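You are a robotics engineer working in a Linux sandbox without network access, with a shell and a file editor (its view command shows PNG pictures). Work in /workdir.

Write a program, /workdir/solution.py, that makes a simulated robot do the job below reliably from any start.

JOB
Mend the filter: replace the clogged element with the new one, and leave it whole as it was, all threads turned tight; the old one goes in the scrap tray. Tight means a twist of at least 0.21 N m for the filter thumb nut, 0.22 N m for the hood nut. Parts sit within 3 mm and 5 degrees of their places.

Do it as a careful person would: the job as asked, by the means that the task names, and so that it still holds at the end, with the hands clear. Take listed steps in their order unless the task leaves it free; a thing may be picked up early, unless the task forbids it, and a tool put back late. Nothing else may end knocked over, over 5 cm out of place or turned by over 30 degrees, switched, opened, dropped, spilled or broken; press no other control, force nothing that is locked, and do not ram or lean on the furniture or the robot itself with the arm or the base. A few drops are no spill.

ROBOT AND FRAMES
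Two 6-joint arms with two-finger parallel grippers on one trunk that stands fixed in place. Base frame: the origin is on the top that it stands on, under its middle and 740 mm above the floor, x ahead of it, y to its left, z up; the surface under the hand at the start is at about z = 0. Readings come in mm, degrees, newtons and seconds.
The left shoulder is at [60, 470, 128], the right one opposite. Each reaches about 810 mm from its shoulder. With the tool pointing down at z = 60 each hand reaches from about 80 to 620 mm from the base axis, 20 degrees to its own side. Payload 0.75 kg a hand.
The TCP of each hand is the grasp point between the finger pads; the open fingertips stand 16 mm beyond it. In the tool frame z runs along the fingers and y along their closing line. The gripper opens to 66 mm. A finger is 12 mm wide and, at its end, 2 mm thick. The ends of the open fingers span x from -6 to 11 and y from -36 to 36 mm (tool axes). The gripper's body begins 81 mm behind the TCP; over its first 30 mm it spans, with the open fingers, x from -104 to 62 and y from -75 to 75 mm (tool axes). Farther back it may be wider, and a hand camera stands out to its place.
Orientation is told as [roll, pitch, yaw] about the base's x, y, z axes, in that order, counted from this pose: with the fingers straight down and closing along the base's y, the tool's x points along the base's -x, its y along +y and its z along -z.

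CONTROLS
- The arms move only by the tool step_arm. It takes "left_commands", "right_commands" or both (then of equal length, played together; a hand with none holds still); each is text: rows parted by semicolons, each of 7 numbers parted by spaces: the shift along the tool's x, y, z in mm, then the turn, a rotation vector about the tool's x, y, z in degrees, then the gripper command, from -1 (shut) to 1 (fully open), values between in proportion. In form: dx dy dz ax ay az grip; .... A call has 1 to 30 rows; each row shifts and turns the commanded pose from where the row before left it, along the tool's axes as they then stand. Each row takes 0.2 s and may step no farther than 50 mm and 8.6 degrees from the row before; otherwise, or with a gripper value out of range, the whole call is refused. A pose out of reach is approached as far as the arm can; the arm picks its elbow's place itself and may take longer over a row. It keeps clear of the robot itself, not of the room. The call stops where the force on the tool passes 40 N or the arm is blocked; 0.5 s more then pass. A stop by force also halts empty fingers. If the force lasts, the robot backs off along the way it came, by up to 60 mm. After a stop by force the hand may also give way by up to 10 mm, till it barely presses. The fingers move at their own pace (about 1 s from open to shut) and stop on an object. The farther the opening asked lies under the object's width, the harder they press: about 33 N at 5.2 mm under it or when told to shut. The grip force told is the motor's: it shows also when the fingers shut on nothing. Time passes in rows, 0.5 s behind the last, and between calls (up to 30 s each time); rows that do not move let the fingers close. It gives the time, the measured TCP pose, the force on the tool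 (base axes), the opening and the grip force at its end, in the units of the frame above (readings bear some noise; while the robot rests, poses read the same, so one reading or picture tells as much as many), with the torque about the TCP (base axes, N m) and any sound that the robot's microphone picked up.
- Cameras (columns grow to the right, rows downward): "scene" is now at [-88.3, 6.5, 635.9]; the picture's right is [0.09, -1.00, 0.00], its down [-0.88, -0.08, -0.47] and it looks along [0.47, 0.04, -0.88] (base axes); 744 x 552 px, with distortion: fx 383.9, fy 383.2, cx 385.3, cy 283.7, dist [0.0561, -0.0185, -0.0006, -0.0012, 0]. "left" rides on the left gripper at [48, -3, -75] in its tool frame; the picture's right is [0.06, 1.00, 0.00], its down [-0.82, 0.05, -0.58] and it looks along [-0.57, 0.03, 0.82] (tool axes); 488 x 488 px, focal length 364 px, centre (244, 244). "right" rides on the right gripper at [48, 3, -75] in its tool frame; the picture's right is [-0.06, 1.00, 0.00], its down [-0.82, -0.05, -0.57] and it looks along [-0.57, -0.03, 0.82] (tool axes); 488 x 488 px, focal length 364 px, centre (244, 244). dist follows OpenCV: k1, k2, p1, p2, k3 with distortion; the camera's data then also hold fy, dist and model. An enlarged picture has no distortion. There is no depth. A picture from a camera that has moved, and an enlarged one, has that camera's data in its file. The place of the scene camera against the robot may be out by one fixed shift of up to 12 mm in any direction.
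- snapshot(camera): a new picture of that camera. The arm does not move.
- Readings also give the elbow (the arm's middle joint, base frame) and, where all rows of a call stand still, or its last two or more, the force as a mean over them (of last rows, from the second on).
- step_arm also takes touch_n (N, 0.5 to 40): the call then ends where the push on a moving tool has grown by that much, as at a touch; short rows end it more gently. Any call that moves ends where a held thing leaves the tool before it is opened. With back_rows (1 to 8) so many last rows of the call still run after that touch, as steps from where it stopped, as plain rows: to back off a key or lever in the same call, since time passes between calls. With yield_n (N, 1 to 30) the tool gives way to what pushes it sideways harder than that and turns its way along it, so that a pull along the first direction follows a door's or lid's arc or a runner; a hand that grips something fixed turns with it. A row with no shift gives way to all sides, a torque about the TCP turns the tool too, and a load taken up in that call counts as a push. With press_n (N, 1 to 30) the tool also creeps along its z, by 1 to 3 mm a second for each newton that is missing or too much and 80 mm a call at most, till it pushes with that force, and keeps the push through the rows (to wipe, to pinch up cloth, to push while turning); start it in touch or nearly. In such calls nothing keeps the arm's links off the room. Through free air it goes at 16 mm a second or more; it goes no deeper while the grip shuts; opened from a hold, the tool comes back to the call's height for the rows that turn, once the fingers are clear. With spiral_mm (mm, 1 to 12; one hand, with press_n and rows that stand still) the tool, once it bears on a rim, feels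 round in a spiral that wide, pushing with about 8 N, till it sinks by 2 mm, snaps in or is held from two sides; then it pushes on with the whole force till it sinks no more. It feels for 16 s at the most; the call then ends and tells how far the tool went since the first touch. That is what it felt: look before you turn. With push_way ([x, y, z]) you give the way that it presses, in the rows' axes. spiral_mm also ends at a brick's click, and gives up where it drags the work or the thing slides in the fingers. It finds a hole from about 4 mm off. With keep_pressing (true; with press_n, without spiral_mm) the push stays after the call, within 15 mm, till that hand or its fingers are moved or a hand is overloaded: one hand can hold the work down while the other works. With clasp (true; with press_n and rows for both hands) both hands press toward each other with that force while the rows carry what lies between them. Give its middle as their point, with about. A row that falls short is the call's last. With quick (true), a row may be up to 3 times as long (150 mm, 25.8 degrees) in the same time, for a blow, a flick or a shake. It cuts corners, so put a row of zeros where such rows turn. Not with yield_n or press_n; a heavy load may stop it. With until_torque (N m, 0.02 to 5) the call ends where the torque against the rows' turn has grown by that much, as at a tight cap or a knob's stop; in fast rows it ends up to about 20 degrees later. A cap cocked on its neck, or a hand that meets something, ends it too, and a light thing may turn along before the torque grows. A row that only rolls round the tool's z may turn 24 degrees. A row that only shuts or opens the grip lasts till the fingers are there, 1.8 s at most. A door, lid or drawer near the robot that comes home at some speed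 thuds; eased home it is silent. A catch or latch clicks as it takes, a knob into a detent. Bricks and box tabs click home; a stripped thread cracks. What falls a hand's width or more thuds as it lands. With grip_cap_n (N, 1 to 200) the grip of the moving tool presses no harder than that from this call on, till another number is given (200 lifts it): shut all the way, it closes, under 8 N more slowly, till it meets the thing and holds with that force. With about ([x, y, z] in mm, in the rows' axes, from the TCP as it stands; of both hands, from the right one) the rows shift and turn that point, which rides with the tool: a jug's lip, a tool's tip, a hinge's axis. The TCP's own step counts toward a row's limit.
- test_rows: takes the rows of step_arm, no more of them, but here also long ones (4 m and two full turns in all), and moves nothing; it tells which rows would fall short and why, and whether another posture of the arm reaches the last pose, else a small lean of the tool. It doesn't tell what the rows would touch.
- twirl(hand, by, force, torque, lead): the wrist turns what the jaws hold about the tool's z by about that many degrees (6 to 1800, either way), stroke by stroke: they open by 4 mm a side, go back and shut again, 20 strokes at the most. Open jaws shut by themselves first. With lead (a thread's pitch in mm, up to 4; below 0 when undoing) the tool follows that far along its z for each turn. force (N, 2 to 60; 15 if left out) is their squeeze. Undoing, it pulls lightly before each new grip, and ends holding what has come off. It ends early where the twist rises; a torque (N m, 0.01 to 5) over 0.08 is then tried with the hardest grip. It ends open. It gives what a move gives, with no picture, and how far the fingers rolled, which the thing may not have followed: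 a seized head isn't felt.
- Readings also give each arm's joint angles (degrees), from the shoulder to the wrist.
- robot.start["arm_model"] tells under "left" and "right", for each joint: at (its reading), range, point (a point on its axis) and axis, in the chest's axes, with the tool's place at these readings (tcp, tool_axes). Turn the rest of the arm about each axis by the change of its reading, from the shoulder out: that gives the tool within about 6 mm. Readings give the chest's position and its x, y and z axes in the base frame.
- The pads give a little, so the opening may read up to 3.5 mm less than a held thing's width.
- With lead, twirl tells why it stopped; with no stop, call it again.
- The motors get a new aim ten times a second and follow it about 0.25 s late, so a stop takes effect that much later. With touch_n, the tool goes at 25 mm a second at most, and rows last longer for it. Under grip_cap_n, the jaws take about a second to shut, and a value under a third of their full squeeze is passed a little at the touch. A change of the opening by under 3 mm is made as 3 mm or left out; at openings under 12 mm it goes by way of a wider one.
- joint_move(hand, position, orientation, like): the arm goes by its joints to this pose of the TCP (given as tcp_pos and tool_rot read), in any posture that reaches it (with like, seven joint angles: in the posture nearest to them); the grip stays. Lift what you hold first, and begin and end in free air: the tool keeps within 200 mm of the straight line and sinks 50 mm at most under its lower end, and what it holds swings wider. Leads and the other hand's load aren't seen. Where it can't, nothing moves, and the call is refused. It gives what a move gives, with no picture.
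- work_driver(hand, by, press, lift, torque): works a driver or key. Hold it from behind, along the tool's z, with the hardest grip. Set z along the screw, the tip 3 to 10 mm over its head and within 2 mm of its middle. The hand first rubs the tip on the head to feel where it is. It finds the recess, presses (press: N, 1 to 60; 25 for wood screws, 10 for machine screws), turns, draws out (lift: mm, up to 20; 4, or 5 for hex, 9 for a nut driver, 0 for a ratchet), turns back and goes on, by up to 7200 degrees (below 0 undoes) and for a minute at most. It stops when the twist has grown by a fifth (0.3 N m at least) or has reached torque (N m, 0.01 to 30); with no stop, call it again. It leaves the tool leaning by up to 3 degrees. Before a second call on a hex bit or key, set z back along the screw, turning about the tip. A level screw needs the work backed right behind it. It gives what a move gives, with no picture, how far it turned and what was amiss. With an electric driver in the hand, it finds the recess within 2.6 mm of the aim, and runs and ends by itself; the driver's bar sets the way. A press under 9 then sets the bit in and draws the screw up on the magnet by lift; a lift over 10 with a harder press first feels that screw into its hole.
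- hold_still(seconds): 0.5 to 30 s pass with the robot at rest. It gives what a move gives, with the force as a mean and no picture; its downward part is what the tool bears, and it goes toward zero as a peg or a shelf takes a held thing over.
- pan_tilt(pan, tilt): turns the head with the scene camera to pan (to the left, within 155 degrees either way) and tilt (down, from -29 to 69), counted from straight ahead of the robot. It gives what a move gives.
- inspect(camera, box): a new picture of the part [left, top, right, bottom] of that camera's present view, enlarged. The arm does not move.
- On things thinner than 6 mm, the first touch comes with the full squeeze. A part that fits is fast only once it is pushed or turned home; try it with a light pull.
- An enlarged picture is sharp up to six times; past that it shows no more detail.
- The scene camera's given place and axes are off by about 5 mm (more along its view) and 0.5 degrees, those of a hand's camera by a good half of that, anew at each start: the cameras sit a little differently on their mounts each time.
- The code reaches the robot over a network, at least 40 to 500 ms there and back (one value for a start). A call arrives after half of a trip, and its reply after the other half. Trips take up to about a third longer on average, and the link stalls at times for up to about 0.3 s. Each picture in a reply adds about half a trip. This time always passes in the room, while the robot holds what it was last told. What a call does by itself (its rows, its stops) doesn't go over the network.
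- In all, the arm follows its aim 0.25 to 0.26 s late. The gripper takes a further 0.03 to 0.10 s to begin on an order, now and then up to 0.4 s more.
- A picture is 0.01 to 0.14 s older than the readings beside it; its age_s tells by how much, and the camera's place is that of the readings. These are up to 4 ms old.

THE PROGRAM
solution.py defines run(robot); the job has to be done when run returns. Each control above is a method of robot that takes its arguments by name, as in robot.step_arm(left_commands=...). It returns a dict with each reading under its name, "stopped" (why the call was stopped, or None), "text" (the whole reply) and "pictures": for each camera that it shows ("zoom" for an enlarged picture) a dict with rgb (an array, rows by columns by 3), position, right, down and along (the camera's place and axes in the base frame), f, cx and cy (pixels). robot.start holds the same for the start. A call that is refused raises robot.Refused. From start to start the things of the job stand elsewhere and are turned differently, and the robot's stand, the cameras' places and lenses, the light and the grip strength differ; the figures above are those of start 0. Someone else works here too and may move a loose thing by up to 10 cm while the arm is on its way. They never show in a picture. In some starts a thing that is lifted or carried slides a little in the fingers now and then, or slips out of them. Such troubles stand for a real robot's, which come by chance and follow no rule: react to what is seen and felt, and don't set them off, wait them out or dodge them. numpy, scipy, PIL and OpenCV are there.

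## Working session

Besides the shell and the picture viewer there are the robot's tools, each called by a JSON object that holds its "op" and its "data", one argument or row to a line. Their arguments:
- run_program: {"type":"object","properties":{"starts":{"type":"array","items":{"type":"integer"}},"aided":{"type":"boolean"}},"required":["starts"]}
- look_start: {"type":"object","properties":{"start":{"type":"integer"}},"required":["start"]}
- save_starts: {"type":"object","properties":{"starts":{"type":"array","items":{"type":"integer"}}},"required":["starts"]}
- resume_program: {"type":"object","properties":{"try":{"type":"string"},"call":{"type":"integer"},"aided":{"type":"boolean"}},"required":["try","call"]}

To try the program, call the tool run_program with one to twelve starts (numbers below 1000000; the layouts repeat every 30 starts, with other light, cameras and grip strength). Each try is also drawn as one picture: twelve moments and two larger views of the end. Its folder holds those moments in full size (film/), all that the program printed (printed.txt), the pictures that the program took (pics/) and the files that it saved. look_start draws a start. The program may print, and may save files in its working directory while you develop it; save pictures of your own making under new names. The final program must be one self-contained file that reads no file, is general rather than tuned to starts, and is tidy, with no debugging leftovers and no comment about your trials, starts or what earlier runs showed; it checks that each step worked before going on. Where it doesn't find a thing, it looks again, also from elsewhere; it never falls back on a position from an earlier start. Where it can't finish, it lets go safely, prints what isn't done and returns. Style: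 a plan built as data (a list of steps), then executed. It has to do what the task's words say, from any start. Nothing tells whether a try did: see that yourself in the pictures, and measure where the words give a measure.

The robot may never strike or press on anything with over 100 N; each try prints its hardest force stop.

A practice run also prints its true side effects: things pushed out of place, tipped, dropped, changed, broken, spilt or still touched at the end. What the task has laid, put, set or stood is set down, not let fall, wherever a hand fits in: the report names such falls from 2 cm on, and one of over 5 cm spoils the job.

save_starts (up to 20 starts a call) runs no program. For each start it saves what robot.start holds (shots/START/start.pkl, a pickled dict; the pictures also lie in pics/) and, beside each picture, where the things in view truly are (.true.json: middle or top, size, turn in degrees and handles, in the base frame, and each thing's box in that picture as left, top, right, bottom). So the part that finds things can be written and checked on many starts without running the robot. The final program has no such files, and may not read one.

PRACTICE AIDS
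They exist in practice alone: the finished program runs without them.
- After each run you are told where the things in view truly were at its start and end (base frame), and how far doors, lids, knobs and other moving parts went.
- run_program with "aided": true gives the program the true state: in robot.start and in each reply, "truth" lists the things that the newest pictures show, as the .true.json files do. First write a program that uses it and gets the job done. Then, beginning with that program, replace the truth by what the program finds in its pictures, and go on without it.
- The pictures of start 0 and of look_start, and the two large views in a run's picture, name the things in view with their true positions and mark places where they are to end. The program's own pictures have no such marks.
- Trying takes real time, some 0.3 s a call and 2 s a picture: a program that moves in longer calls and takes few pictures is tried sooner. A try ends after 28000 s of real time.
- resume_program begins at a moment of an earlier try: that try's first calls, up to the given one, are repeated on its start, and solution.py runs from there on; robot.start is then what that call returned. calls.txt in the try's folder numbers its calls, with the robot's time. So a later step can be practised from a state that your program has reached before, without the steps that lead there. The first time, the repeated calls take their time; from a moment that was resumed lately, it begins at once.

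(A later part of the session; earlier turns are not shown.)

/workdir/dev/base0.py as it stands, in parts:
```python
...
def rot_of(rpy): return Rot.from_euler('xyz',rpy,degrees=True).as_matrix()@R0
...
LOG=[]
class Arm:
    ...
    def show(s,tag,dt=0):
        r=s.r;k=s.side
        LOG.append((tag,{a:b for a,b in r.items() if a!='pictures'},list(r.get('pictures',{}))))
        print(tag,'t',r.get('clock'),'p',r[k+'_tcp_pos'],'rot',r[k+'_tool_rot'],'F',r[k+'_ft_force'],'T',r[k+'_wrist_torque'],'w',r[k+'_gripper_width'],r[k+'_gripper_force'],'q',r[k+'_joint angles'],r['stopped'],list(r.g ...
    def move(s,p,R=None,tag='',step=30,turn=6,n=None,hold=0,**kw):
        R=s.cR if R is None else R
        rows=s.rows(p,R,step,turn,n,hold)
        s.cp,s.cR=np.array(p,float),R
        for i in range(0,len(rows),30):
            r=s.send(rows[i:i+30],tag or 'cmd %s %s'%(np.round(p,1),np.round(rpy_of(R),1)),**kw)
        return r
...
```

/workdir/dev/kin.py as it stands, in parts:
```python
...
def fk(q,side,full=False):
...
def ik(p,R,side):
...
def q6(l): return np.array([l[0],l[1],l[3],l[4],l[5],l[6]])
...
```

{"op": "run_program", "data": {
  "starts": [14]
}}

```text
start 14: the program ran to its end; ended at 77 s after 37 calls; force stops 0; side effects: none; picture: runs/006_start14/film.png
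truly, at the start (base frame, mm): new element middle [363.0, -256.0, 23.0], turned -11.0 degrees; baffle disc middle [270.0, -100.0, 78.0], turned -90.0 degrees; charcoal cartridge middle [270.0, -100.0, 92.0], turned -90.0 degrees; filter hood middle [270.0, -100.0, 85.0], turned -90.0 degrees; hood nut middle [270.0, -100.0, 160.0], turned -90.0 degrees; clogged element middle [270.0, -100.0, 51.0], turned -90.0 degrees; scrap tray top [195.0, 157.0, 4.0], turned -89.0 degrees; filter leaflet middle [568.0, -169.0, 133.0], turned -84.0 degrees
truly, at the end (base frame, mm): new element middle [363.0, -256.0, 23.0], turned -11.0 degrees; baffle disc middle [270.0, -100.0, 78.0], turned -90.0 degrees; charcoal cartridge middle [270.0, -100.0, 92.0], turned -90.0 degrees; filter hood middle [270.0, -100.0, 85.0], turned -90.0 degrees; hood nut middle [270.0, -100.0, 160.0], turned -90.0 degrees; clogged element middle [270.0, -100.0, 51.0], turned -90.0 degrees; scrap tray top [195.0, 157.0, 4.0], turned -89.0 degrees; filter leaflet middle [568.0, -169.0, 133.0], turned -84.0 degrees; scrap tray middle [195.0, 157.0, 15.0], turned -89.0 degrees
0.05   0.16  -0.04 
tan-      49.8 | e   0.9   0.6  -4.8 | r  -0.8   0.5  -0.1 | dq   0.06  -0.75   0.01   0.02  -0.16  -0.04 | tau  -0.46   0.05   0.52  -0.23   0.15   0.01 
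tan-      50.9 | e   1.8   0.2  -4.8 | r  -0.8   0.5  -0.1 | dq   0.22  -0.76   0.03   0.01  -0.17   0.12 | tau  -0.13  -0.76  -0.81  -0.08  -0.23  -0.02 
zero      52.4 | e   1.1   0.6  -4.9 | r  -0.8   0.5  -0.1 | dq   0.09  -0.76   0.00   0.01  -0.15  -0.01 | tau  -0.16  -0.33  -0.11  -0.11  -0.03  -0.04 
hold      56.2 | e   0.9   0.6  -5.1 | r  -0.9   0.5  -0.1 | dq   0.07  -0.80   0.02   0.01  -0.22  -0.03 | tau  -0.23  -0.37   0.05  -0.15   0.13  -0.02 
rad+      57.9 | e  -0.8  -1.7  -5.8 | r  -0.9   0.5  -0.1 | dq   0.02  -0.22  -0.83   0.01   0.05  -0.08 | tau  -0.26   1.35   4.56  -0.11   2.37   0.01 
rad+      59.0 | e  -0.6  -1.2  -5.2 | r  -0.9   0.5  -0.1 | dq   0.00  -0.33  -0.56   0.01  -0.11  -0.10 | tau   0.03   1.07   4.43   0.02   2.46  -0.03 
rad+      60.0 | e  -0.8  -1.2  -5.5 | r  -0.9   0.5  -0.1 | dq  -0.01  -0.32  -0.64   0.01  -0.05  -0.11 | tau  -0.12   1.41   4.59  -0.09   2.41  -0.05 
zero      61.5 | e  -0.7  -0.9  -5.3 | r  -0.8   0.5  -0.1 | dq  -0.02  -0.31  -0.60   0.01   0.02  -0.12 | tau  -0.37   0.91   3.86  -0.18   2.15  -0.03 
hold      65.4 | e  -0.8  -0.5  -4.8 | r  -0.8   0.5   0.0 | dq  -0.07  -0.38  -0.41   0.01  -0.10  -0.06 | tau  -0.24   0.65   2.93  -0.14   1.65  -0.02 
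rad-      67.0 | e   1.4   3.4 -13.1 | r  -1.8   1.1   0.0 | dq  -0.09  -2.00   0.04   0.02  -0.13  -0.09 | tau   0.16  -0.30  -4.13   0.02  -2.57  -0.03 
rad-      68.1 | e   1.2   2.8 -12.6 | r  -1.7   1.0   0.0 | dq  -0.08  -1.81  -0.14   0.02  -0.05  -0.08 | tau   0.39  -0.05  -4.24   0.13  -2.81   0.00 
rad-      69.2 | e   1.8   3.6 -12.8 | r  -1.8   1.1   0.0 | dq  -0.06  -2.07   0.13   0.02  -0.17  -0.06 | tau   0.02  -0.21  -4.07  -0.08  -2.58  -0.01 
zero      70.7 | e   1.7   3.5 -12.7 | r  -1.7   1.0   0.0 | dq  -0.06  -1.97   0.03   0.02  -0.06  -0.06 | tau  -0.01   0.21  -2.93  -0.06  -2.11   0.02 
hold      74.5 | e   1.6   3.1 -12.4 | r  -1.7   1.0   0.0 | dq  -0.04  -1.90  -0.00   0.02  -0.10  -0.04 | tau   0.47   0.32  -2.26   0.23  -1.74   0.00 
fast      75.6 | e   1.5   3.5  -9.6 | r  -1.6   0.9   0.0 | dq  -0.09  -1.99   0.65   0.02  -0.46  -0.09 | tau   0.35   0.03  -3.69   0.15  -2.38   0.03 
fast      76.7 | e   1.2   2.1 -17.3 | r  -1.9   1.2  -0.0 | dq   0.03  -1.79  -1.09  -0.07   0.67   0.03 | tau   0.10   2.80   2.45   0.01  -0.11   0.02
```

```bash
cd /workdir; d=$(ls -d runs/* | tail -1); ls $d; cat $d/printed.txt
```

```text
calls.txt
film
film.png
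log.pkl
pics
printed.txt
solution.py
cmd [280   1.3 | e   2.7   0.3  -2.3 | r   0.4   1.1  -0.0 | dq   0.23  -1.05   0.39   0.05  -0.51   0.25 | tau  -0.22   0.05  -3.79  -0.16  -1.77  -0.05 
jm         3.0 | e   1.0  -0.8  -0.4 | r  -0.5   0.3  -0.5 | dq   0.19  -0.37   0.38   0.00  -0.61  -0.31 | tau   0.01  -1.72  -1.65   0.02   0.12   0.01 
hold       5.9 | e   0.4  -0.6  -2.0 | r  -0.6   0.4  -0.3 | dq   0.10  -0.39   0.10   0.01  -0.41  -0.20 | tau  -0.20  -0.92  -1.04  -0.07   0.04   0.02 
hold      10.8 | e   0.1  -0.8  -2.8 | r  -0.7   0.4  -0.3 | dq   0.07  -0.38  -0.07   0.01  -0.35  -0.23 | tau   0.31  -0.89  -0.76   0.22   0.16  -0.02 
hold      19.6 | e   0.0  -0.3  -4.1 | r  -0.8   0.5  -0.2 | dq   0.02  -0.50  -0.16   0.01  -0.24  -0.18 | tau  -0.12  -0.46  -0.02  -0.03   0.37  -0.01 
down      21.3 | e   0.6   0.3  -2.9 | r  -0.8   0.5  -0.2 | dq   0.05  -0.71   0.33   0.01  -0.52  -0.15 | tau  -0.11  -1.33  -2.49  -0.02  -0.73   0.06 
down      22.4 | e   0.4   0.5  -2.8 | r  -0.8   0.5  -0.2 | dq   0.01  -0.73   0.37   0.01  -0.54  -0.19 | tau   0.08  -1.21  -2.12   0.01  -0.50  -0.04 
down      23.4 | e   0.4   0.5  -3.2 | r  -0.8   0.5  -0.2 | dq   0.01  -0.73   0.30   0.01  -0.46  -0.19 | tau  -0.00  -1.64  -2.42   0.04  -0.46  -0.00 
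zero      24.9 | e   0.3   0.4  -3.6 | r  -0.9   0.5  -0.2 | dq   0.00  -0.77   0.27   0.01  -0.50  -0.20 | tau   0.14  -0.94  -1.73   0.08  -0.37   0.01 
hold      28.8 | e   0.2   0.2  -4.3 | r  -1.0   0.6  -0.2 | dq   0.01  -0.80   0.17   0.01  -0.47  -0.19 | tau  -0.32  -1.04  -1.34  -0.16  -0.10  -0.04 
up        30.4 | e  -0.3  -0.6  -7.8 | r  -1.1   0.7  -0.2 | dq   0.00  -0.68  -0.66   0.01   0.03  -0.20 | tau  -0.18   1.29   3.80  -0.10   1.67   0.00 
up        31.5 | e  -0.1  -0.5  -7.2 | r  -1.1   0.7  -0.2 | dq   0.02  -0.71  -0.50   0.01  -0.09  -0.18 | tau   0.03   1.09   3.31   0.04   1.44  -0.00 
up        32.6 | e  -0.4  -0.8  -7.3 | r  -1.1   0.7  -0.2 | dq   0.00  -0.61  -0.64   0.01  -0.05  -0.20 | tau   0.29   0.85   3.42   0.15   1.69  -0.02 
zero      34.1 | e  -0.4  -0.6  -6.9 | r  -1.0   0.6  -0.2 | dq  -0.01  -0.58  -0.60   0.01  -0.02  -0.21 | tau  -0.58   1.36   3.46  -0.31   1.41   0.02 
hold      37.9 | e  -0.2  -0.2  -6.3 | r  -1.0   0.6  -0.1 | dq  -0.02  -0.68  -0.37   0.01  -0.15  -0.12 | tau  -0.44   0.99   2.44  -0.22   0.97  -0.00 
tan+      39.6 | e  -2.0   0.6  -5.9 | r  -0.9   0.6  -0.1 | dq  -0.29  -0.55  -0.45  -0.03  -0.11  -0.39 | tau   0.34   0.67   3.63   0.22   2.06   0.03 
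tan+      40.7 | e  -1.7   0.1  -5.7 | r  -0.8   0.6  -0.1 | dq  -0.21  -0.44  -0.55  -0.03  -0.02  -0.31 | tau   0.73   0.74   3.69   0.43   2.15   0.02 
tan+      41.7 | e  -1.9   0.3  -5.6 | r  -0.8   0.6  -0.1 | dq  -0.25  -0.44  -0.53  -0.02  -0.04  -0.35 | tau   0.47   1.22   4.32   0.31   2.29   0.02 
zero      43.2 | e  -1.6   0.4  -5.4 | r  -0.8   0.6  -0.1 | dq  -0.22  -0.49  -0.42  -0.02  -0.09  -0.32 | tau   0.31   0.55   3.16   0.19   1.83   0.04 
hold      47.1 | e  -1.1   0.6  -5.0 | r  -0.7   0.5  -0.1 | dq  -0.17  -0.52  -0.31  -0.03  -0.07  -0.27 | tau   0.23   0.21   2.36   0.14   1.51   0.04 
tan-      48.7 | e   0.5   0.8  -4.7 | r  -0.8   0.5  -0.1 | dq  -0.00  -0.73   0.01   0.02  -0.18  -0.10 | tau  -0.09  -0.56   0.03  -0.05   0.16  -0.04 
tan-      49.8 | e   0.9   0.6  -4.8 | r  -0.8   0.5  -0.1 | dq   0.06  -0.75   0.01   0.02  -0.16  -0.04 | tau  -0.46   0.05   0.52  -0.23   0.15   0.01 
tan-      50.9 | e   1.8   0.2  -4.8 | r  -0.8   0.5  -0.1 | dq   0.22  -0.76   0.03   0.01  -0.17   0.12 | tau  -0.13  -0.76  -0.81  -0.08  -0.23  -0.02 
zero      52.4 | e   1.1   0.6  -4.9 | r  -0.8   0.5  -0.1 | dq   0.09  -0.76   0.00   0.01  -0.15  -0.01 | tau  -0.16  -0.33  -0.11  -0.11  -0.03  -0.04 
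hold      56.2 | e   0.9   0.6  -5.1 | r  -0.9   0.5  -0.1 | dq   0.07  -0.80   0.02   0.01  -0.22  -0.03 | tau  -0.23  -0.37   0.05  -0.15   0.13  -0.02 
rad+      57.9 | e  -0.8  -1.7  -5.8 | r  -0.9   0.5  -0.1 | dq   0.02  -0.22  -0.83   0.01   0.05  -0.08 | tau  -0.26   1.35   4.56  -0.11   2.37   0.01 
rad+      59.0 | e  -0.6  -1.2  -5.2 | r  -0.9   0.5  -0.1 | dq   0.00  -0.33  -0.56   0.01  -0.11  -0.10 | tau   0.03   1.07   4.43   0.02   2.46  -0.03 
rad+      60.0 | e  -0.8  -1.2  -5.5 | r  -0.9   0.5  -0.1 | dq  -0.01  -0.32  -0.64   0.01  -0.05  -0.11 | tau  -0.12   1.41   4.59  -0.09   2.41  -0.05 
zero      61.5 | e  -0.7  -0.9  -5.3 | r  -0.8   0.5  -0.1 | dq  -0.02  -0.31  -0.60   0.01   0.02  -0.12 | tau  -0.37   0.91   3.86  -0.18   2.15  -0.03 
hold      65.4 | e  -0.8  -0.5  -4.8 | r  -0.8   0.5   0.0 | dq  -0.07  -0.38  -0.41   0.01  -0.10  -0.06 | tau  -0.24   0.65   2.93  -0.14   1.65  -0.02 
rad-      67.0 | e   1.4   3.4 -13.1 | r  -1.8   1.1   0.0 | dq  -0.09  -2.00   0.04   0.02  -0.13  -0.09 | tau   0.16  -0.30  -4.13   0.02  -2.57  -0.03 
rad-      68.1 | e   1.2   2.8 -12.6 | r  -1.7   1.0   0.0 | dq  -0.08  -1.81  -0.14   0.02  -0.05  -0.08 | tau   0.39  -0.05  -4.24   0.13  -2.81   0.00 
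rad-      69.2 | e   1.8   3.6 -12.8 | r  -1.8   1.1   0.0 | dq  -0.06  -2.07   0.13   0.02  -0.17  -0.06 | tau   0.02  -0.21  -4.07  -0.08  -2.58  -0.01 
zero      70.7 | e   1.7   3.5 -12.7 | r  -1.7   1.0   0.0 | dq  -0.06  -1.97   0.03   0.02  -0.06  -0.06 | tau  -0.01   0.21  -2.93  -0.06  -2.11   0.02 
hold      74.5 | e   1.6   3.1 -12.4 | r  -1.7   1.0   0.0 | dq  -0.04  -1.90  -0.00   0.02  -0.10  -0.04 | tau   0.47   0.32  -2.26   0.23  -1.74   0.00 
fast      75.6 | e   1.5   3.5  -9.6 | r  -1.6   0.9   0.0 | dq  -0.09  -1.99   0.65   0.02  -0.46  -0.09 | tau   0.35   0.03  -3.69   0.15  -2.38   0.03 
fast      76.7 | e   1.2   2.1 -17.3 | r  -1.9   1.2  -0.0 | dq   0.03  -1.79  -1.09  -0.07   0.67   0.03 | tau   0.10   2.80   2.45   0.01  -0.11   0.02 
```

```bash
cd /workdir; cat dev/base0.py dev/kin.py > solution.py; cat >> solution.py <<'EOF'
def quiet(s,tag,dt=0):
    LOG.append((tag,{a:b for a,b in s.r.items() if a!='pictures'},s.cp,s.cR))
Arm.show=quiet
def run(robot):
    T={t['name']:t for t in robot.start['truth']}
    F=np.array(T['hood nut']['centre'][:2])
    side='right' if F[1]<=0 else 'left'; m=1 if side=='right' else -1
    other='left' if m>0 else 'right'
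    L=Arm(robot,other); A=Arm(robot,side)
    L.move([250,450*m,320])
    rng=np.random.default_rng(1)
    S=np.array([60,-470*m]); u=(F-S)/np.linalg.norm(F-S); az=np.degrees(np.arctan2(u[1],u[0]))
    R=rot_of([0,0,az]); p=np.r_[F-u*100,270]
    A.cp,A.cR=p,R
    A.r=robot.joint_move(hand=side,position=list(p),orientation=[0,0,az]); A.show('jm')
    pics=[]
    n=0
    while n<22:
        yaw=az+rng.uniform(-100,100) if n%2 else az+rng.uniform(-30,30)
        R=Rot.from_rotvec([*rng.normal(0,7,2),0],degrees=True).as_matrix()@rot_of([0,0,yaw])
        back=rng.uniform(0,90)
        p=np.r_[F+back*R[:2,0]+rng.normal(0,8,2)-R[:2,2]*130,rng.uniform(222,290)]
        q=ik(p,R,side)
        if q is None or q[2]<28 or q[4]>122 or p[0]>F[0]+30: continue
        n+=1
        A.move(p,R,tag='big',step=20)
        r=robot.snapshot(camera=side); pics.append((len(LOG)-1,r['pictures'][side]))
        for k in range(3):
            while 1:
                qc=ik(A.cp,A.cR,side); d=rng.choice([-1,1],6)*np.array([1.5,2.8,2.5,2,2,2])
                pp,RR=fk(qc+d,side)
                if pp[2]>218 and (qc+d)[4]<124 and (qc+d)[2]>20 and np.linalg.norm(pp-p)<50: break
            A.move(pp,RR,tag='small',step=8,turn=2)
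    pickle.dump((side,F,LOG,pics),open('log.pkl','wb'))
EOF
```

```text
(no output)
```

{"op": "run_program", "data": {
  "starts": [0,14,13,7],
  "aided": true
}}

```text
start 0: the program ran to its end; ended at 188 s after 112 calls; force stops 0; side effects: none; picture: runs/007_start0/film.png
truly, at the start (base frame, mm): new element middle [269.0, -170.0, 23.0], turned -55.0 degrees; baffle disc middle [270.0, 0.0, 78.0], turned -90.0 degrees; charcoal cartridge middle [270.0, 0.0, 92.0], turned -90.0 degrees; filter hood middle [270.0, 0.0, 85.0], turned -90.0 degrees; hood nut middle [270.0, 0.0, 160.0], turned -90.0 degrees; clogged element middle [270.0, 0.0, 51.0], turned -90.0 degrees; scrap tray top [167.0, 188.0, 4.0], turned -63.0 degrees; scrap tray middle [167.0, 188.0, 15.0], turned -63.0 degrees; filter leaflet middle [611.0, -2.0, 133.0], turned -93.0 degrees
truly, at the end (base frame, mm): new element middle [269.0, -170.0, 23.0], turned -55.0 degrees; baffle disc middle [270.0, 0.0, 78.0], turned -90.0 degrees; charcoal cartridge middle [270.0, 0.0, 92.0], turned -90.0 degrees; filter hood middle [270.0, 0.0, 85.0], turned -90.0 degrees; hood nut middle [270.0, 0.0, 160.0], turned -90.0 degrees; clogged element middle [270.0, 0.0, 51.0], turned -90.0 degrees; scrap tray top [167.0, 188.0, 4.0], turned -63.0 degrees; filter leaflet middle [611.0, -2.0, 133.0], turned -93.0 degrees; scrap tray middle [167.0, 188.0, 15.0], turned -63.0 degrees

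start 14: the program ran to its end; ended at 189 s after 112 calls; force stops 0; side effects: none; picture: runs/007_start14/film.png
truly, at the start (base frame, mm): new element middle [363.0, -256.0, 23.0], turned -11.0 degrees; baffle disc middle [270.0, -100.0, 78.0], turned -90.0 degrees; charcoal cartridge middle [270.0, -100.0, 92.0], turned -90.0 degrees; filter hood middle [270.0, -100.0, 85.0], turned -90.0 degrees; hood nut middle [270.0, -100.0, 160.0], turned -90.0 degrees; clogged element middle [270.0, -100.0, 51.0], turned -90.0 degrees; scrap tray top [195.0, 157.0, 4.0], turned -89.0 degrees; filter leaflet middle [568.0, -169.0, 133.0], turned -84.0 degrees
truly, at the end (base frame, mm): new element middle [363.0, -256.0, 23.0], turned -11.0 degrees; baffle disc middle [270.0, -100.0, 78.0], turned -90.0 degrees; charcoal cartridge middle [270.0, -100.0, 92.0], turned -90.0 degrees; filter hood middle [270.0, -100.0, 85.0], turned -90.0 degrees; hood nut middle [270.0, -100.0, 160.0], turned -90.0 degrees; clogged element middle [270.0, -100.0, 51.0], turned -90.0 degrees; scrap tray top [195.0, 157.0, 4.0], turned -89.0 degrees; filter leaflet middle [568.0, -169.0, 133.0], turned -84.0 degrees; scrap tray middle [195.0, 157.0, 15.0], turned -89.0 degrees

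start 13: the program ran to its end; ended at 147 s after 112 calls; force stops 0; side effects: none; picture: runs/007_start13/film.png
truly, at the start (base frame, mm): new element middle [184.0, 143.0, 23.0], turned -177.0 degrees; baffle disc middle [270.0, 50.0, 78.0], turned -90.0 degrees; charcoal cartridge middle [270.0, 50.0, 92.0], turned -90.0 degrees; filter hood middle [270.0, 50.0, 85.0], turned -90.0 degrees; hood nut middle [270.0, 50.0, 160.0], turned -90.0 degrees; clogged element middle [270.0, 50.0, 51.0], turned -90.0 degrees; scrap tray top [239.0, 273.0, 4.0], turned -67.0 degrees; scrap tray middle [239.0, 273.0, 15.0], turned -67.0 degrees; filter leaflet middle [509.0, 173.0, 133.0], turned -104.0 degrees
truly, at the end (base frame, mm): new element middle [184.0, 143.0, 23.0], turned -177.0 degrees; baffle disc middle [270.0, 50.0, 78.0], turned -90.0 degrees; charcoal cartridge middle [270.0, 50.0, 92.0], turned -90.0 degrees; filter hood middle [270.0, 50.0, 85.0], turned -90.0 degrees; hood nut middle [270.0, 50.0, 160.0], turned -90.0 degrees; clogged element middle [270.0, 50.0, 51.0], turned -90.0 degrees; scrap tray top [239.0, 273.0, 4.0], turned -67.0 degrees; scrap tray middle [239.0, 273.0, 15.0], turned -67.0 degrees; filter leaflet middle [509.0, 173.0, 133.0], turned -104.0 degrees

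start 7: the program ran to its end; ended at 157 s after 112 calls; force stops 0; side effects: none; picture: runs/007_start7/film.png
truly, at the start (base frame, mm): new element middle [123.0, -226.0, 23.0], turned -30.0 degrees; baffle disc middle [170.0, -50.0, 78.0], turned -90.0 degrees; charcoal cartridge middle [170.0, -50.0, 92.0], turned -90.0 degrees; filter hood middle [170.0, -50.0, 85.0], turned -90.0 degrees; hood nut middle [170.0, -50.0, 160.0], turned -90.0 degrees; clogged element middle [170.0, -50.0, 51.0], turned -90.0 degrees; scrap tray top [274.0, 130.0, 4.0], turned -84.0 degrees; filter leaflet middle [494.0, 13.0, 133.0], turned -99.0 degrees
truly, at the end (base frame, mm): new element middle [123.0, -226.0, 23.0], turned -30.0 degrees; baffle disc middle [170.0, -50.0, 78.0], turned -90.0 degrees; charcoal cartridge middle [170.0, -50.0, 92.0], turned -90.0 degrees; filter hood middle [170.0, -50.0, 85.0], turned -90.0 degrees; hood nut middle [170.0, -50.0, 160.0], turned -90.0 degrees; clogged element middle [170.0, -50.0, 51.0], turned -90.0 degrees; scrap tray top [274.0, 130.0, 4.0], turned -84.0 degrees; scrap tray middle [274.0, 130.0, 15.0], turned -84.0 degrees; filter leaflet middle [494.0, 13.0, 133.0], turned -99.0 degrees
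```

```bash
cd /workdir; ls runs
```

```text
002_start1
004_start1
005_start0
006_start14
007_start0
007_start13
007_start14
007_start7
```

```bash
cd /workdir; cat dev/base0.py dev/kin.py > dev/lib0.py; cat > dev/a1.py <<'EOF'
from lib0 import *
np.set_printoptions(precision=2,suppress=True,linewidth=170)
def grav(q,side):
    p,T,P,Ax=fk(q,side,True); S,E,W=P[0],P[2],P[3]
    ms=[(0.8,S+(E-S)*0.7,1),(0.75,E+(W-E)*0.55,2),(0.75,W+T[:,2]*70,5)]
    return np.array([sum(np.cross(c-P[j],[0,0,-9.81*m])@Ax[j] for m,c,k in ms if k>=j)/1000 for j in range(6)])
if __name__=='__main__':
  for s in (0,14,13,7):
    side,F,LOG,pics=pickle.load(open(f'../runs/007_start{s}/log.pkl','rb'))
    rows=[];prev=None
    for tag,r,cp,cR in LOG[1:]:
        q=ik(np.array(r[side+'_tcp_pos']),rot_of(r[side+'_tool_rot']),side); qc=ik(cp,cR,side)
        if q is None: q=q6(r[side+'_joint angles'])
        if prev is not None and tag=='small': rows.append((qc-q,q-prev,grav(q,side),q))
        prev=q
    D,V,G,Q=map(np.array,zip(*rows))
    print('start',s,side,'G range',G.min(0),G.max(0))
    for j in range(6):
        k=np.abs(V[:,j])>0.4; sg=np.sign(V[k,j]); g=G[k,j]
        X=np.c_[np.ones(k.sum()),sg]
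        c=np.linalg.lstsq(X,D[k,j],rcond=None)[0]; e=D[k,j]-X@c
        X2=np.c_[X,g-g.mean(),sg*(np.abs(g)-np.abs(g).mean())] if j in(1,2,4) else X
        c2=np.linalg.lstsq(X2,D[k,j],rcond=None)[0]; e2=D[k,j]-X2@c2
        print('  j',j,k.sum(),'g %.2f'%g.mean(),'mid,half',c,'sd %.3f'%e.std(),c2[2:],'sd %.3f'%e2.std())
EOF
cd dev; python3 a1.py; python3 -c "
import pickle,numpy as np
from PIL import Image
ims=[]
for s in (0,14,13,7):
    side,F,LOG,pics=pickle.load(open(f'../runs/007_start{s}/log.pkl','rb'))
    ims.append(np.hstack([np.array(Image.fromarray(p['rgb']).resize((300,300))) for i,p in pics[:5]]))
Image.fromarray(np.vstack(ims)).save('m.png')"
```

```text
start 0 right G range [ 0.    4.8   3.22 -0.12 -0.1  -0.  ] [0.   7.62 3.57 0.15 0.16 0.  ]
  j 0 66 g 0.00 mid,half [-0.01  0.18] sd 0.099 [] sd 0.099
  j 1 49 g 6.59 mid,half [-1.22  1.1 ] sd 0.194 [-0.12  0.05] sd 0.164
  j 2 66 g 3.35 mid,half [-0.55  0.53] sd 0.339 [ 0.53 -0.17] sd 0.336
  j 3 66 g 0.00 mid,half [-0.05  0.19] sd 0.119 [] sd 0.119
  j 4 66 g 0.01 mid,half [0.19 0.26] sd 0.276 [0.16 0.73] sd 0.274
  j 5 66 g 0.00 mid,half [-0.02  0.17] sd 0.177 [] sd 0.177
start 14 right G range [ 0.    3.92  3.22 -0.12 -0.18 -0.  ] [0.   7.11 3.53 0.12 0.11 0.  ]
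  j 0 66 g 0.00 mid,half [0.03 0.15] sd 0.135 [] sd 0.135
  j 1 65 g 5.27 mid,half [-0.91  0.93] sd 0.194 [-0.17  0.03] sd 0.148
  j 2 66 g 3.38 mid,half [-0.53  0.46] sd 0.215 [-0.31  0.52] sd 0.210
  j 3 66 g 0.02 mid,half [0.01 0.15] sd 0.155 [] sd 0.155
  j 4 66 g -0.02 mid,half [0.15 0.28] sd 0.188 [-0.91  0.79] sd 0.178
  j 5 66 g 0.00 mid,half [-0.16  0.17] sd 0.184 [] sd 0.184
start 13 left G range [ 0.    4.7   3.09 -0.1  -0.11 -0.  ] [0.   7.6  3.55 0.16 0.13 0.  ]
  j 0 66 g 0.00 mid,half [0.05 0.21] sd 0.104 [] sd 0.104
  j 1 58 g 5.97 mid,half [-0.93  1.01] sd 0.249 [-0.11  0.04] sd 0.238
  j 2 66 g 3.36 mid,half [-0.76  0.38] sd 0.433 [1.91 0.73] sd 0.387
  j 3 66 g 0.02 mid,half [-0.08  0.18] sd 0.131 [] sd 0.131
  j 4 66 g -0.01 mid,half [0.14 0.3 ] sd 0.303 [-1.4   0.46] sd 0.291
  j 5 66 g 0.00 mid,half [-0.04  0.23] sd 0.183 [] sd 0.183
start 7 right G range [ 0.    3.    3.16 -0.15 -0.18 -0.  ] [0.   7.37 3.56 0.1  0.18 0.  ]
  j 0 66 g 0.00 mid,half [0.09 0.17] sd 0.115 [] sd 0.115
  j 1 63 g 5.45 mid,half [-1.15  1.01] sd 0.287 [-0.22  0.1 ] sd 0.163
  j 2 66 g 3.38 mid,half [-0.21  0.37] sd 0.252 [-0.77  0.09] sd 0.242
  j 3 66 g 0.00 mid,half [-0.13  0.18] sd 0.125 [] sd 0.125
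  j 4 66 g -0.01 mid,half [-0.1   0.27] sd 0.201 [-0.35 -0.31] sd 0.198
  j 5 66 g -0.00 mid,half [-0.01  0.22] sd 0.141 [] sd 0.141
```

View /workdir/dev/m.png

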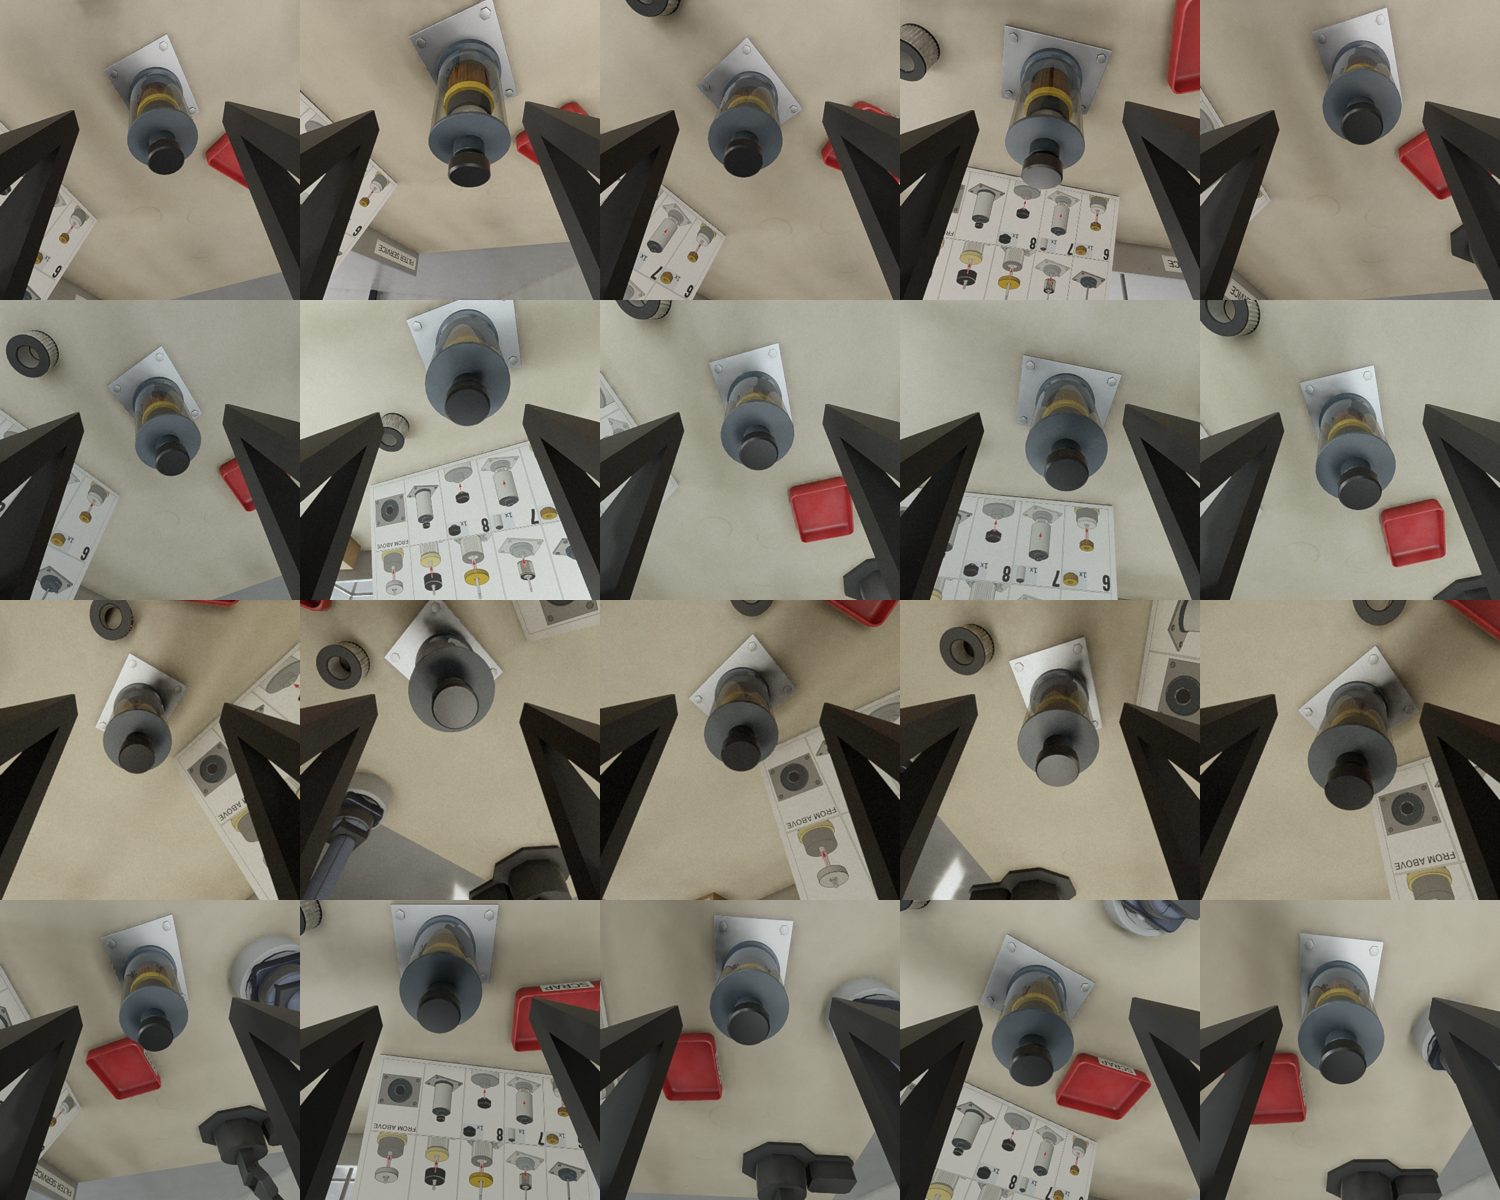

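```bash
cd /workdir/dev; cat > a2.py <<'EOF'
from a1 import *
side,F,LOG,pics=pickle.load(open(f'../runs/007_start13/log.pkl','rb'))
prev=None
for tag,r,cp,cR in LOG[1:34]:
    q=ik(np.array(r[side+'_tcp_pos']),rot_of(r[side+'_tool_rot']),side); qc=ik(cp,cR,side)
    if prev is not None: print('%-5s'%tag,'%5.1f'%r['clock'],'q2,3',q[1:3].round(0),'v',np.round(q-prev,1),'dq',qc-q, 'F',r[side+'_ft_force'],r[side+'_wrist_torque'])
    prev=q
EOF
python3 a2.py
```

```text
big     4.1 q2,3 [14. 64.] v [ -0.1  11.3 -16.2  -0.7  10.5  -0. ] dq [-0.08 -0.14 -1.05  0.01  0.66 -0.08] F [-7.7, 13.5, -10.4] [-0.35, -0.15, 0.03]
small   5.2 q2,3 [13. 65.] v [-1.5 -0.6  1.3  1.8 -1.2 -2.1] dq [-0.06 -2.32  0.12  0.21 -0.18  0.05] F [8.2, -15.5, 8.6] [0.36, 0.09, 0.07]
small   6.8 q2,3 [14. 68.] v [ 1.2  0.4  2.9  2.2  1.4 -1.8] dq [ 0.21  0.06 -0.33  0.06  0.45 -0.19] F [1.6, -1.7, 3.8] [-0.25, -0.23, 0.04]
small   8.2 q2,3 [17. 66.] v [-1.1  2.9 -1.8 -1.7 -1.4 -2. ] dq [-0.21 -0.04 -1.05 -0.28 -0.18 -0.14] F [-8.0, 13.3, -5.9] [0.26, 0.24, 0.01]
big    11.2 q2,3 [18. 62.] v [  2.1   1.6  -4.   -5.8 -11.1 -67.3] dq [-0.13 -0.98 -0.18  0.11 -0.42 -0.46] F [-0.5, -0.9, 1.2] [0.36, 0.12, 0.03]
small  13.0 q2,3 [20. 65.] v [-1.5  2.   2.5  2.  -2.2  1.3] dq [-0.16 -0.14 -0.15  0.14 -0.25  0.21] F [-2.6, 5.2, -0.7] [-0.22, -0.23, -0.02]
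small  14.6 q2,3 [20. 62.] v [ 1.1 -0.5 -2.1 -1.6 -1.7  1.9] dq [ 0.24 -2.46 -0.56 -0.24 -0.59  0.26] F [1.3, 0.3, -5.3] [0.25, 0.18, -0.01]
small  15.8 q2,3 [20. 60.] v [ 1.5  0.4 -2.   1.5  1.3 -1.6] dq [ 0.28 -0.06 -1.04  0.23  0.16 -0.16] F [-6.6, 15.9, -8.9] [-0.19, -0.21, 0.05]
big    19.6 q2,3 [11. 72.] v [ 1.3 -9.5 11.1  2.9  5.2 94.4] dq [ 0.16 -2.05 -0.08  0.29  0.08  0.48] F [7.9, -15.4, 7.3] [0.13, -0.04, -0.03]
small  21.4 q2,3 [11. 74.] v [ 1.4  0.9  2.2 -1.5  2.   2.2] dq [ 0.3  -0.13  0.19 -0.22  0.06  0.32] F [1.6, -1.7, 4.4] [-0.25, 0.01, -0.03]
small  23.0 q2,3 [11. 72.] v [-1.2 -0.8 -1.5 -2.  -1.7  1.9] dq [-0.04 -2.15 -0.76 -0.24 -0.26  0.44] F [-0.3, -1.5, -5.9] [0.33, 0.16, -0.02]
small  24.6 q2,3 [11. 74.] v [ 1.2  0.8  1.8  1.7 -2.  -1.5] dq [ 0.22 -0.1  -0.02  0.08 -0.28 -0.08] F [1.1, -1.5, 6.2] [0.3, 0.01, 0.03]
big    27.6 q2,3 [14. 71.] v [-10.4   2.4  -2.5   2.4  -1.1 -76.5] dq [-0.16  0.02 -1.3   0.2   0.51 -0.45] F [-9.7, 12.7, -8.4] [-0.24, -0.26, 0.02]
small  29.3 q2,3 [13. 68.] v [ 1.  -0.5 -3.1 -1.7 -1.2  1. ] dq [ 0.37 -2.28 -0.75 -0.1  -0.32  0.54] F [2.1, -1.7, -4.1] [0.25, 0.22, -0.01]
small  30.9 q2,3 [10. 71.] v [ 1.8 -3.4  2.3  1.8  1.3 -1.4] dq [ 0.12 -1.67 -0.53  0.12  0.38 -0.05] F [6.5, -11.6, 3.3] [-0.23, -0.26, 0.01]
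small  32.0 q2,3 [11. 69.] v [-1.1  1.2 -2.   1.8  2.1  1.8] dq [-0.23 -0.04 -1.    0.29  0.25  0.11] F [-8.4, 12.2, -9.1] [-0.24, -0.24, -0.02]
big    35.3 q2,3 [11. 79.] v [ 5.4 -0.1 10.7  3.  -7.6 73.6] dq [ 0.24 -1.78 -0.56  0.16 -0.04  0.28] F [7.8, -15.1, 5.2] [0.33, 0.13, -0.09]
small  36.6 q2,3 [12. 78.] v [ 1.4  0.7 -1.7 -1.6 -2.1 -1.5] dq [ 0.3   0.28 -1.4  -0.27  0.06 -0.24] F [-4.9, 13.4, -5.2] [0.27, 0.24, -0.03]
small  38.2 q2,3 [11. 75.] v [ 1.8 -0.4 -3.1  1.4  2.  -1.8] dq [ 0.01 -2.13 -0.76  0.3   0.08 -0.47] F [0.5, 0.5, -8.5] [-0.29, -0.19, 0.1]
small  39.4 q2,3 [ 8. 77.] v [ 1.2 -3.4  2.4 -1.5  1.7 -2.2] dq [ 0.28 -1.54 -0.64 -0.16  0.38 -0.23] F [6.0, -15.4, 6.0] [-0.15, 0.06, 0.06]
big    41.2 q2,3 [-0. 90.] v [-10.8  -8.3  12.6   2.9 -14.  -40.4] dq [-0.12 -1.54 -0.38  0.33 -0.25 -0.23] F [6.9, -12.2, 6.9] [0.35, 0.1, -0.03]
small  42.8 q2,3 [ 1. 88.] v [ 1.   1.3 -2.   2.3 -1.6  1.2] dq [ 0.38  0.   -0.84  0.07 -0.68  0.56] F [-4.8, 11.4, -5.0] [0.35, 0.09, -0.1]
small  44.1 q2,3 [-0. 90.] v [-1.1 -1.3  2.3  1.9  0.7 -1.5] dq [-0.04 -1.52 -0.66  0.17  0.67  0.1 ] F [6.4, -11.9, 3.7] [-0.2, -0.23, 0.1]
small  45.3 q2,3 [ 1. 88.] v [ 1.1  0.9 -1.8 -1.8 -1.1 -1.7] dq [ 0.32  0.39 -1.4  -0.01 -0.23 -0.17] F [-5.4, 12.3, -5.3] [0.29, 0.29, -0.03]
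big    46.8 q2,3 [11. 72.] v [  1.6  10.7 -16.  -11.1  20.3  -4.2] dq [ 0.5   0.14 -1.22 -0.26  0.58 -0.18] F [-6.5, 13.5, -8.2] [-0.34, -0.13, -0.01]
small  48.5 q2,3 [14. 74.] v [-0.8  2.7  1.7  1.4  2.  -2.1] dq [-0.22  0.24 -0.45  0.35  0.58 -0.09] F [-0.8, -2.2, 4.2] [-0.28, -0.28, 0.05]
small  49.8 q2,3 [14. 76.] v [-1.6 -0.4  1.8 -1.5 -0.8 -1.8] dq [-0.09 -2.18  0.28 -0.12 -0.62 -0.32] F [8.8, -15.2, 5.7] [0.24, 0.27, 0.02]
small  51.5 q2,3 [11. 74.] v [-1.5 -2.9 -1.4 -1.8 -2.4 -1.9] dq [-0.11 -2.06 -0.82 -0.33 -0.22 -0.4 ] F [1.7, -5.0, -2.1] [0.23, 0.29, 0.01]
big    52.7 q2,3 [13. 68.] v [ -2.4   1.9  -6.1   7.6   4.1 -11.9] dq [-0.16  0.18 -1.23  0.31  0.38 -0.2 ] F [-9.5, 11.1, -9.7] [-0.19, -0.28, 0.06]
small  54.4 q2,3 [15. 70.] v [-1.5  2.9  1.6  2.4 -1.6  1.5] dq [-0.16  0.07 -0.3  -0.05 -0.06  0.29] F [-0.6, -1.0, 4.4] [0.26, 0.07, -0.05]
small  56.0 q2,3 [15. 68.] v [ 1.1 -0.8 -1.7 -1.9  1.6 -1.5] dq [ 0.2  -1.95 -1.11 -0.14  0.32 -0.25] F [0.5, 0.2, -7.8] [-0.36, -0.14, 0.06]
small  57.4 q2,3 [12. 69.] v [-1.3 -2.6  1.4  1.8 -1.4  1.4] dq [ 0.04 -2.18 -0.    0.01 -0.26  0.33] F [11.1, -14.6, 7.3] [0.28, 0.19, -0.07]
```

```bash
cd /workdir/dev; cat > vis0.py <<'EOF'
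import cv2
class Cam:
    def __init__(s,pic):
        s.rgb=pic.get('rgb'); s.c=np.array(pic['position'],float)
        M=np.array([pic['right'],pic['down'],pic['along']],float); U,_,V=np.linalg.svd(M); s.M=U@V
        s.f=pic['f']; s.fy=pic.get('fy',s.f); s.cx=pic['cx']; s.cy=pic['cy']; s.dist=np.array(pic.get('dist',np.zeros(5)),float)
    def proj(s,P):
        X=(np.asarray(P,float)-s.c)@s.M.T
        x,y=X[...,0]/X[...,2],X[...,1]/X[...,2]
        if s.dist.any():
            k1,k2,p1,p2,k3=s.dist; r=x*x+y*y; g=1+r*(k1+r*(k2+r*k3))
            x,y=x*g+2*p1*x*y+p2*(r+2*x*x),y*g+p1*(r+2*y*y)+2*p2*x*y
        return np.stack([x*s.f+s.cx-.5,y*s.fy+s.cy-.5],-1)
    def back(s,uv,z):
        uv=np.asarray(uv,float); d=np.stack([(uv[...,0]+.5-s.cx)/s.f,(uv[...,1]+.5-s.cy)/s.fy,np.ones(uv.shape[:-1])],-1)@s.M
        return s.c+d*((z-s.c[2])/d[...,2])[...,None]
def load_pic(path):
    j=json.load(open(path+'.json')); j['rgb']=cv2.imread(path+'.png')[...,::-1].copy(); return j
EOF
cat base0.py kin.py vis0.py > lib0.py; cat > a3.py <<'EOF'
from lib0 import *
np.set_printoptions(precision=1,suppress=True)
c=Cam(load_pic('../runs/004_start1/pics/006_zoom'))
for z in (6,):
    print(c.back([(77,345),(151,543),(462,449)],z)); print(c.back([(107,350),(169,511),(429,428)],z+4))
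print('nut',c.back([(262,110),(211,110),(314,110)],170))
for z in (128,130,132,134): print('lid',z,c.back([(264,183),(153,183),(375,183)],z))
print('el',c.back([(619,170),(557,170),(681,170),(585,172),(652,172)],45))
EOF
python3 a3.py
```

```text
[[ 314.5  -81.4    6. ]
 [ 219.2  -82.3    6. ]
 [ 218.6 -210.9    6. ]]
[[ 305.6  -91.7   10. ]
 [ 228.1  -92.7   10. ]
 [ 229.6 -200.9   10. ]]
nut [[ 268.7 -145.6  170. ]
 [ 274.  -130.4  170. ]
 [ 263.3 -161.1  170. ]]
lid 128 [[ 273.5 -147.7  128. ]
 [ 285.8 -112.3  128. ]
 [ 261.3 -183.2  128. ]]
lid 130 [[ 272.  -147.2  130. ]
 [ 284.3 -112.   130. ]
 [ 259.8 -182.5  130. ]]
lid 132 [[ 270.5 -146.7  132. ]
 [ 282.7 -111.6  132. ]
 [ 258.4 -181.9  132. ]]
lid 134 [[ 269.  -146.2  134. ]
 [ 281.2 -111.2  134. ]
 [ 256.9 -181.2  134. ]]
el [[ 295.8 -303.5   45. ]
 [ 303.9 -280.4   45. ]
 [ 287.8 -326.6   45. ]
 [ 299.4 -290.4   45. ]
 [ 290.7 -315.4   45. ]]
```

```bash
cd /workdir; cat dev/base0.py dev/kin.py > solution.py; cat >> solution.py <<'EOF'
def quiet(s,tag,dt=0): pass
Arm.show=quiet
def run(robot):
    F=np.array([270.,0])
    L=Arm(robot,'left'); A=Arm(robot,'right')
    A.move([250,-400,320])
    u=F-[60,470]; u/=np.linalg.norm(u); az=np.degrees(np.arctan2(u[1],u[0]))
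    R=rot_of([0,-55,az])
    L.move([*(F-u*150),300],R)
    L.move([*(F-u*150),150],R)
    r=robot.snapshot(camera='left')
    robot.inspect(camera='left',box=[164,164,324,324])
    L.move([*(F-u*150),95],R)
    r=robot.snapshot(camera='left')
    robot.inspect(camera='left',box=[124,184,364,424])
    L.move([*(F-u*150),300],R)
    A.move([250,-200,300])
    u=F-[60,-470]; u/=np.linalg.norm(u); az=np.degrees(np.arctan2(u[1],u[0]))
    R=rot_of([0,-55,az])
    A.move([*(F-u*100),300],R)
    A.move([*(F-u*100),155],R)
    r=robot.snapshot(camera='right')
    robot.inspect(camera='right',box=[164,164,324,324])
    A.move([*(F-u*140),125],R)
    r=robot.snapshot(camera='right')
    robot.inspect(camera='right',box=[124,204,364,444])
EOF
```

```text
(no output)
```

{"op": "run_program", "data": {
  "starts": [0]
}}

```text
start 0: the program ran to its end; ended at 26 s after 17 calls; force stops 0; side effects: none; picture: runs/008_start0/film.png
truly, at the start (base frame, mm): new element middle [269.0, -170.0, 23.0], turned -55.0 degrees; baffle disc middle [270.0, 0.0, 78.0], turned -90.0 degrees; charcoal cartridge middle [270.0, 0.0, 92.0], turned -90.0 degrees; filter hood middle [270.0, 0.0, 85.0], turned -90.0 degrees; hood nut middle [270.0, 0.0, 160.0], turned -90.0 degrees; clogged element middle [270.0, 0.0, 51.0], turned -90.0 degrees; scrap tray top [167.0, 188.0, 4.0], turned -63.0 degrees; scrap tray middle [167.0, 188.0, 15.0], turned -63.0 degrees; filter leaflet middle [611.0, -2.0, 133.0], turned -93.0 degrees
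truly, at the end (base frame, mm): new element middle [269.0, -170.0, 23.0], turned -55.0 degrees; baffle disc middle [270.0, 0.0, 78.0], turned -90.0 degrees; charcoal cartridge middle [270.0, 0.0, 92.0], turned -90.0 degrees; clamp disc middle [270.0, 0.0, 107.0], turned -90.0 degrees; filter hood middle [270.0, 0.0, 85.0], turned -90.0 degrees; filter thumb nut middle [270.0, 0.0, 118.0], turned -90.0 degrees; hood nut middle [270.0, 0.0, 160.0], turned -90.0 degrees; clogged element middle [270.0, 0.0, 51.0], turned -90.0 degrees; scrap tray top [167.0, 188.0, 4.0], turned -63.0 degrees; scrap tray middle [167.0, 188.0, 15.0], turned -63.0 degrees; filter leaflet middle [611.0, -2.0, 133.0], turned -93.0 degrees
```

```bash
cd /workdir; d=$(ls -d runs/* | tail -1); ls $d/pics; cat > dev/mont.py <<'EOF'
import sys,glob,numpy as np
from PIL import Image
def mont(files,cols,size,out='/workdir/dev/m.png'):
    ims=[]
    for f in files:
        im=Image.open(f).convert('RGB') if isinstance(f,str) else Image.fromarray(f)
        k=size/max(im.size); im=im.resize((round(im.size[0]*k),round(im.size[1]*k)),Image.LANCZOS); ims.append(im)
    w=max(i.size[0] for i in ims); h=max(i.size[1] for i in ims)
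    M=Image.new('RGB',(w*cols,h*((len(ims)+cols-1)//cols)))
    for i,im in enumerate(ims): M.paste(im,(w*(i%cols),h*(i//cols)))
    M.save(out)
if __name__=='__main__': mont(sys.argv[3:],int(sys.argv[1]),int(sys.argv[2]))
EOF
python3 dev/mont.py 4 400 $(ls $d/pics/*.png | grep -v 000_)
```

```text
000_left.json
000_left.png
000_right.json
000_right.png
000_scene.json
000_scene.png
005_left.json
005_left.png
006_zoom.json
006_zoom.png
008_left.json
008_left.png
009_zoom.json
009_zoom.png
016_right.json
016_right.png
017_zoom.json
017_zoom.png
019_right.json
019_right.png
020_zoom.json
020_zoom.png
```

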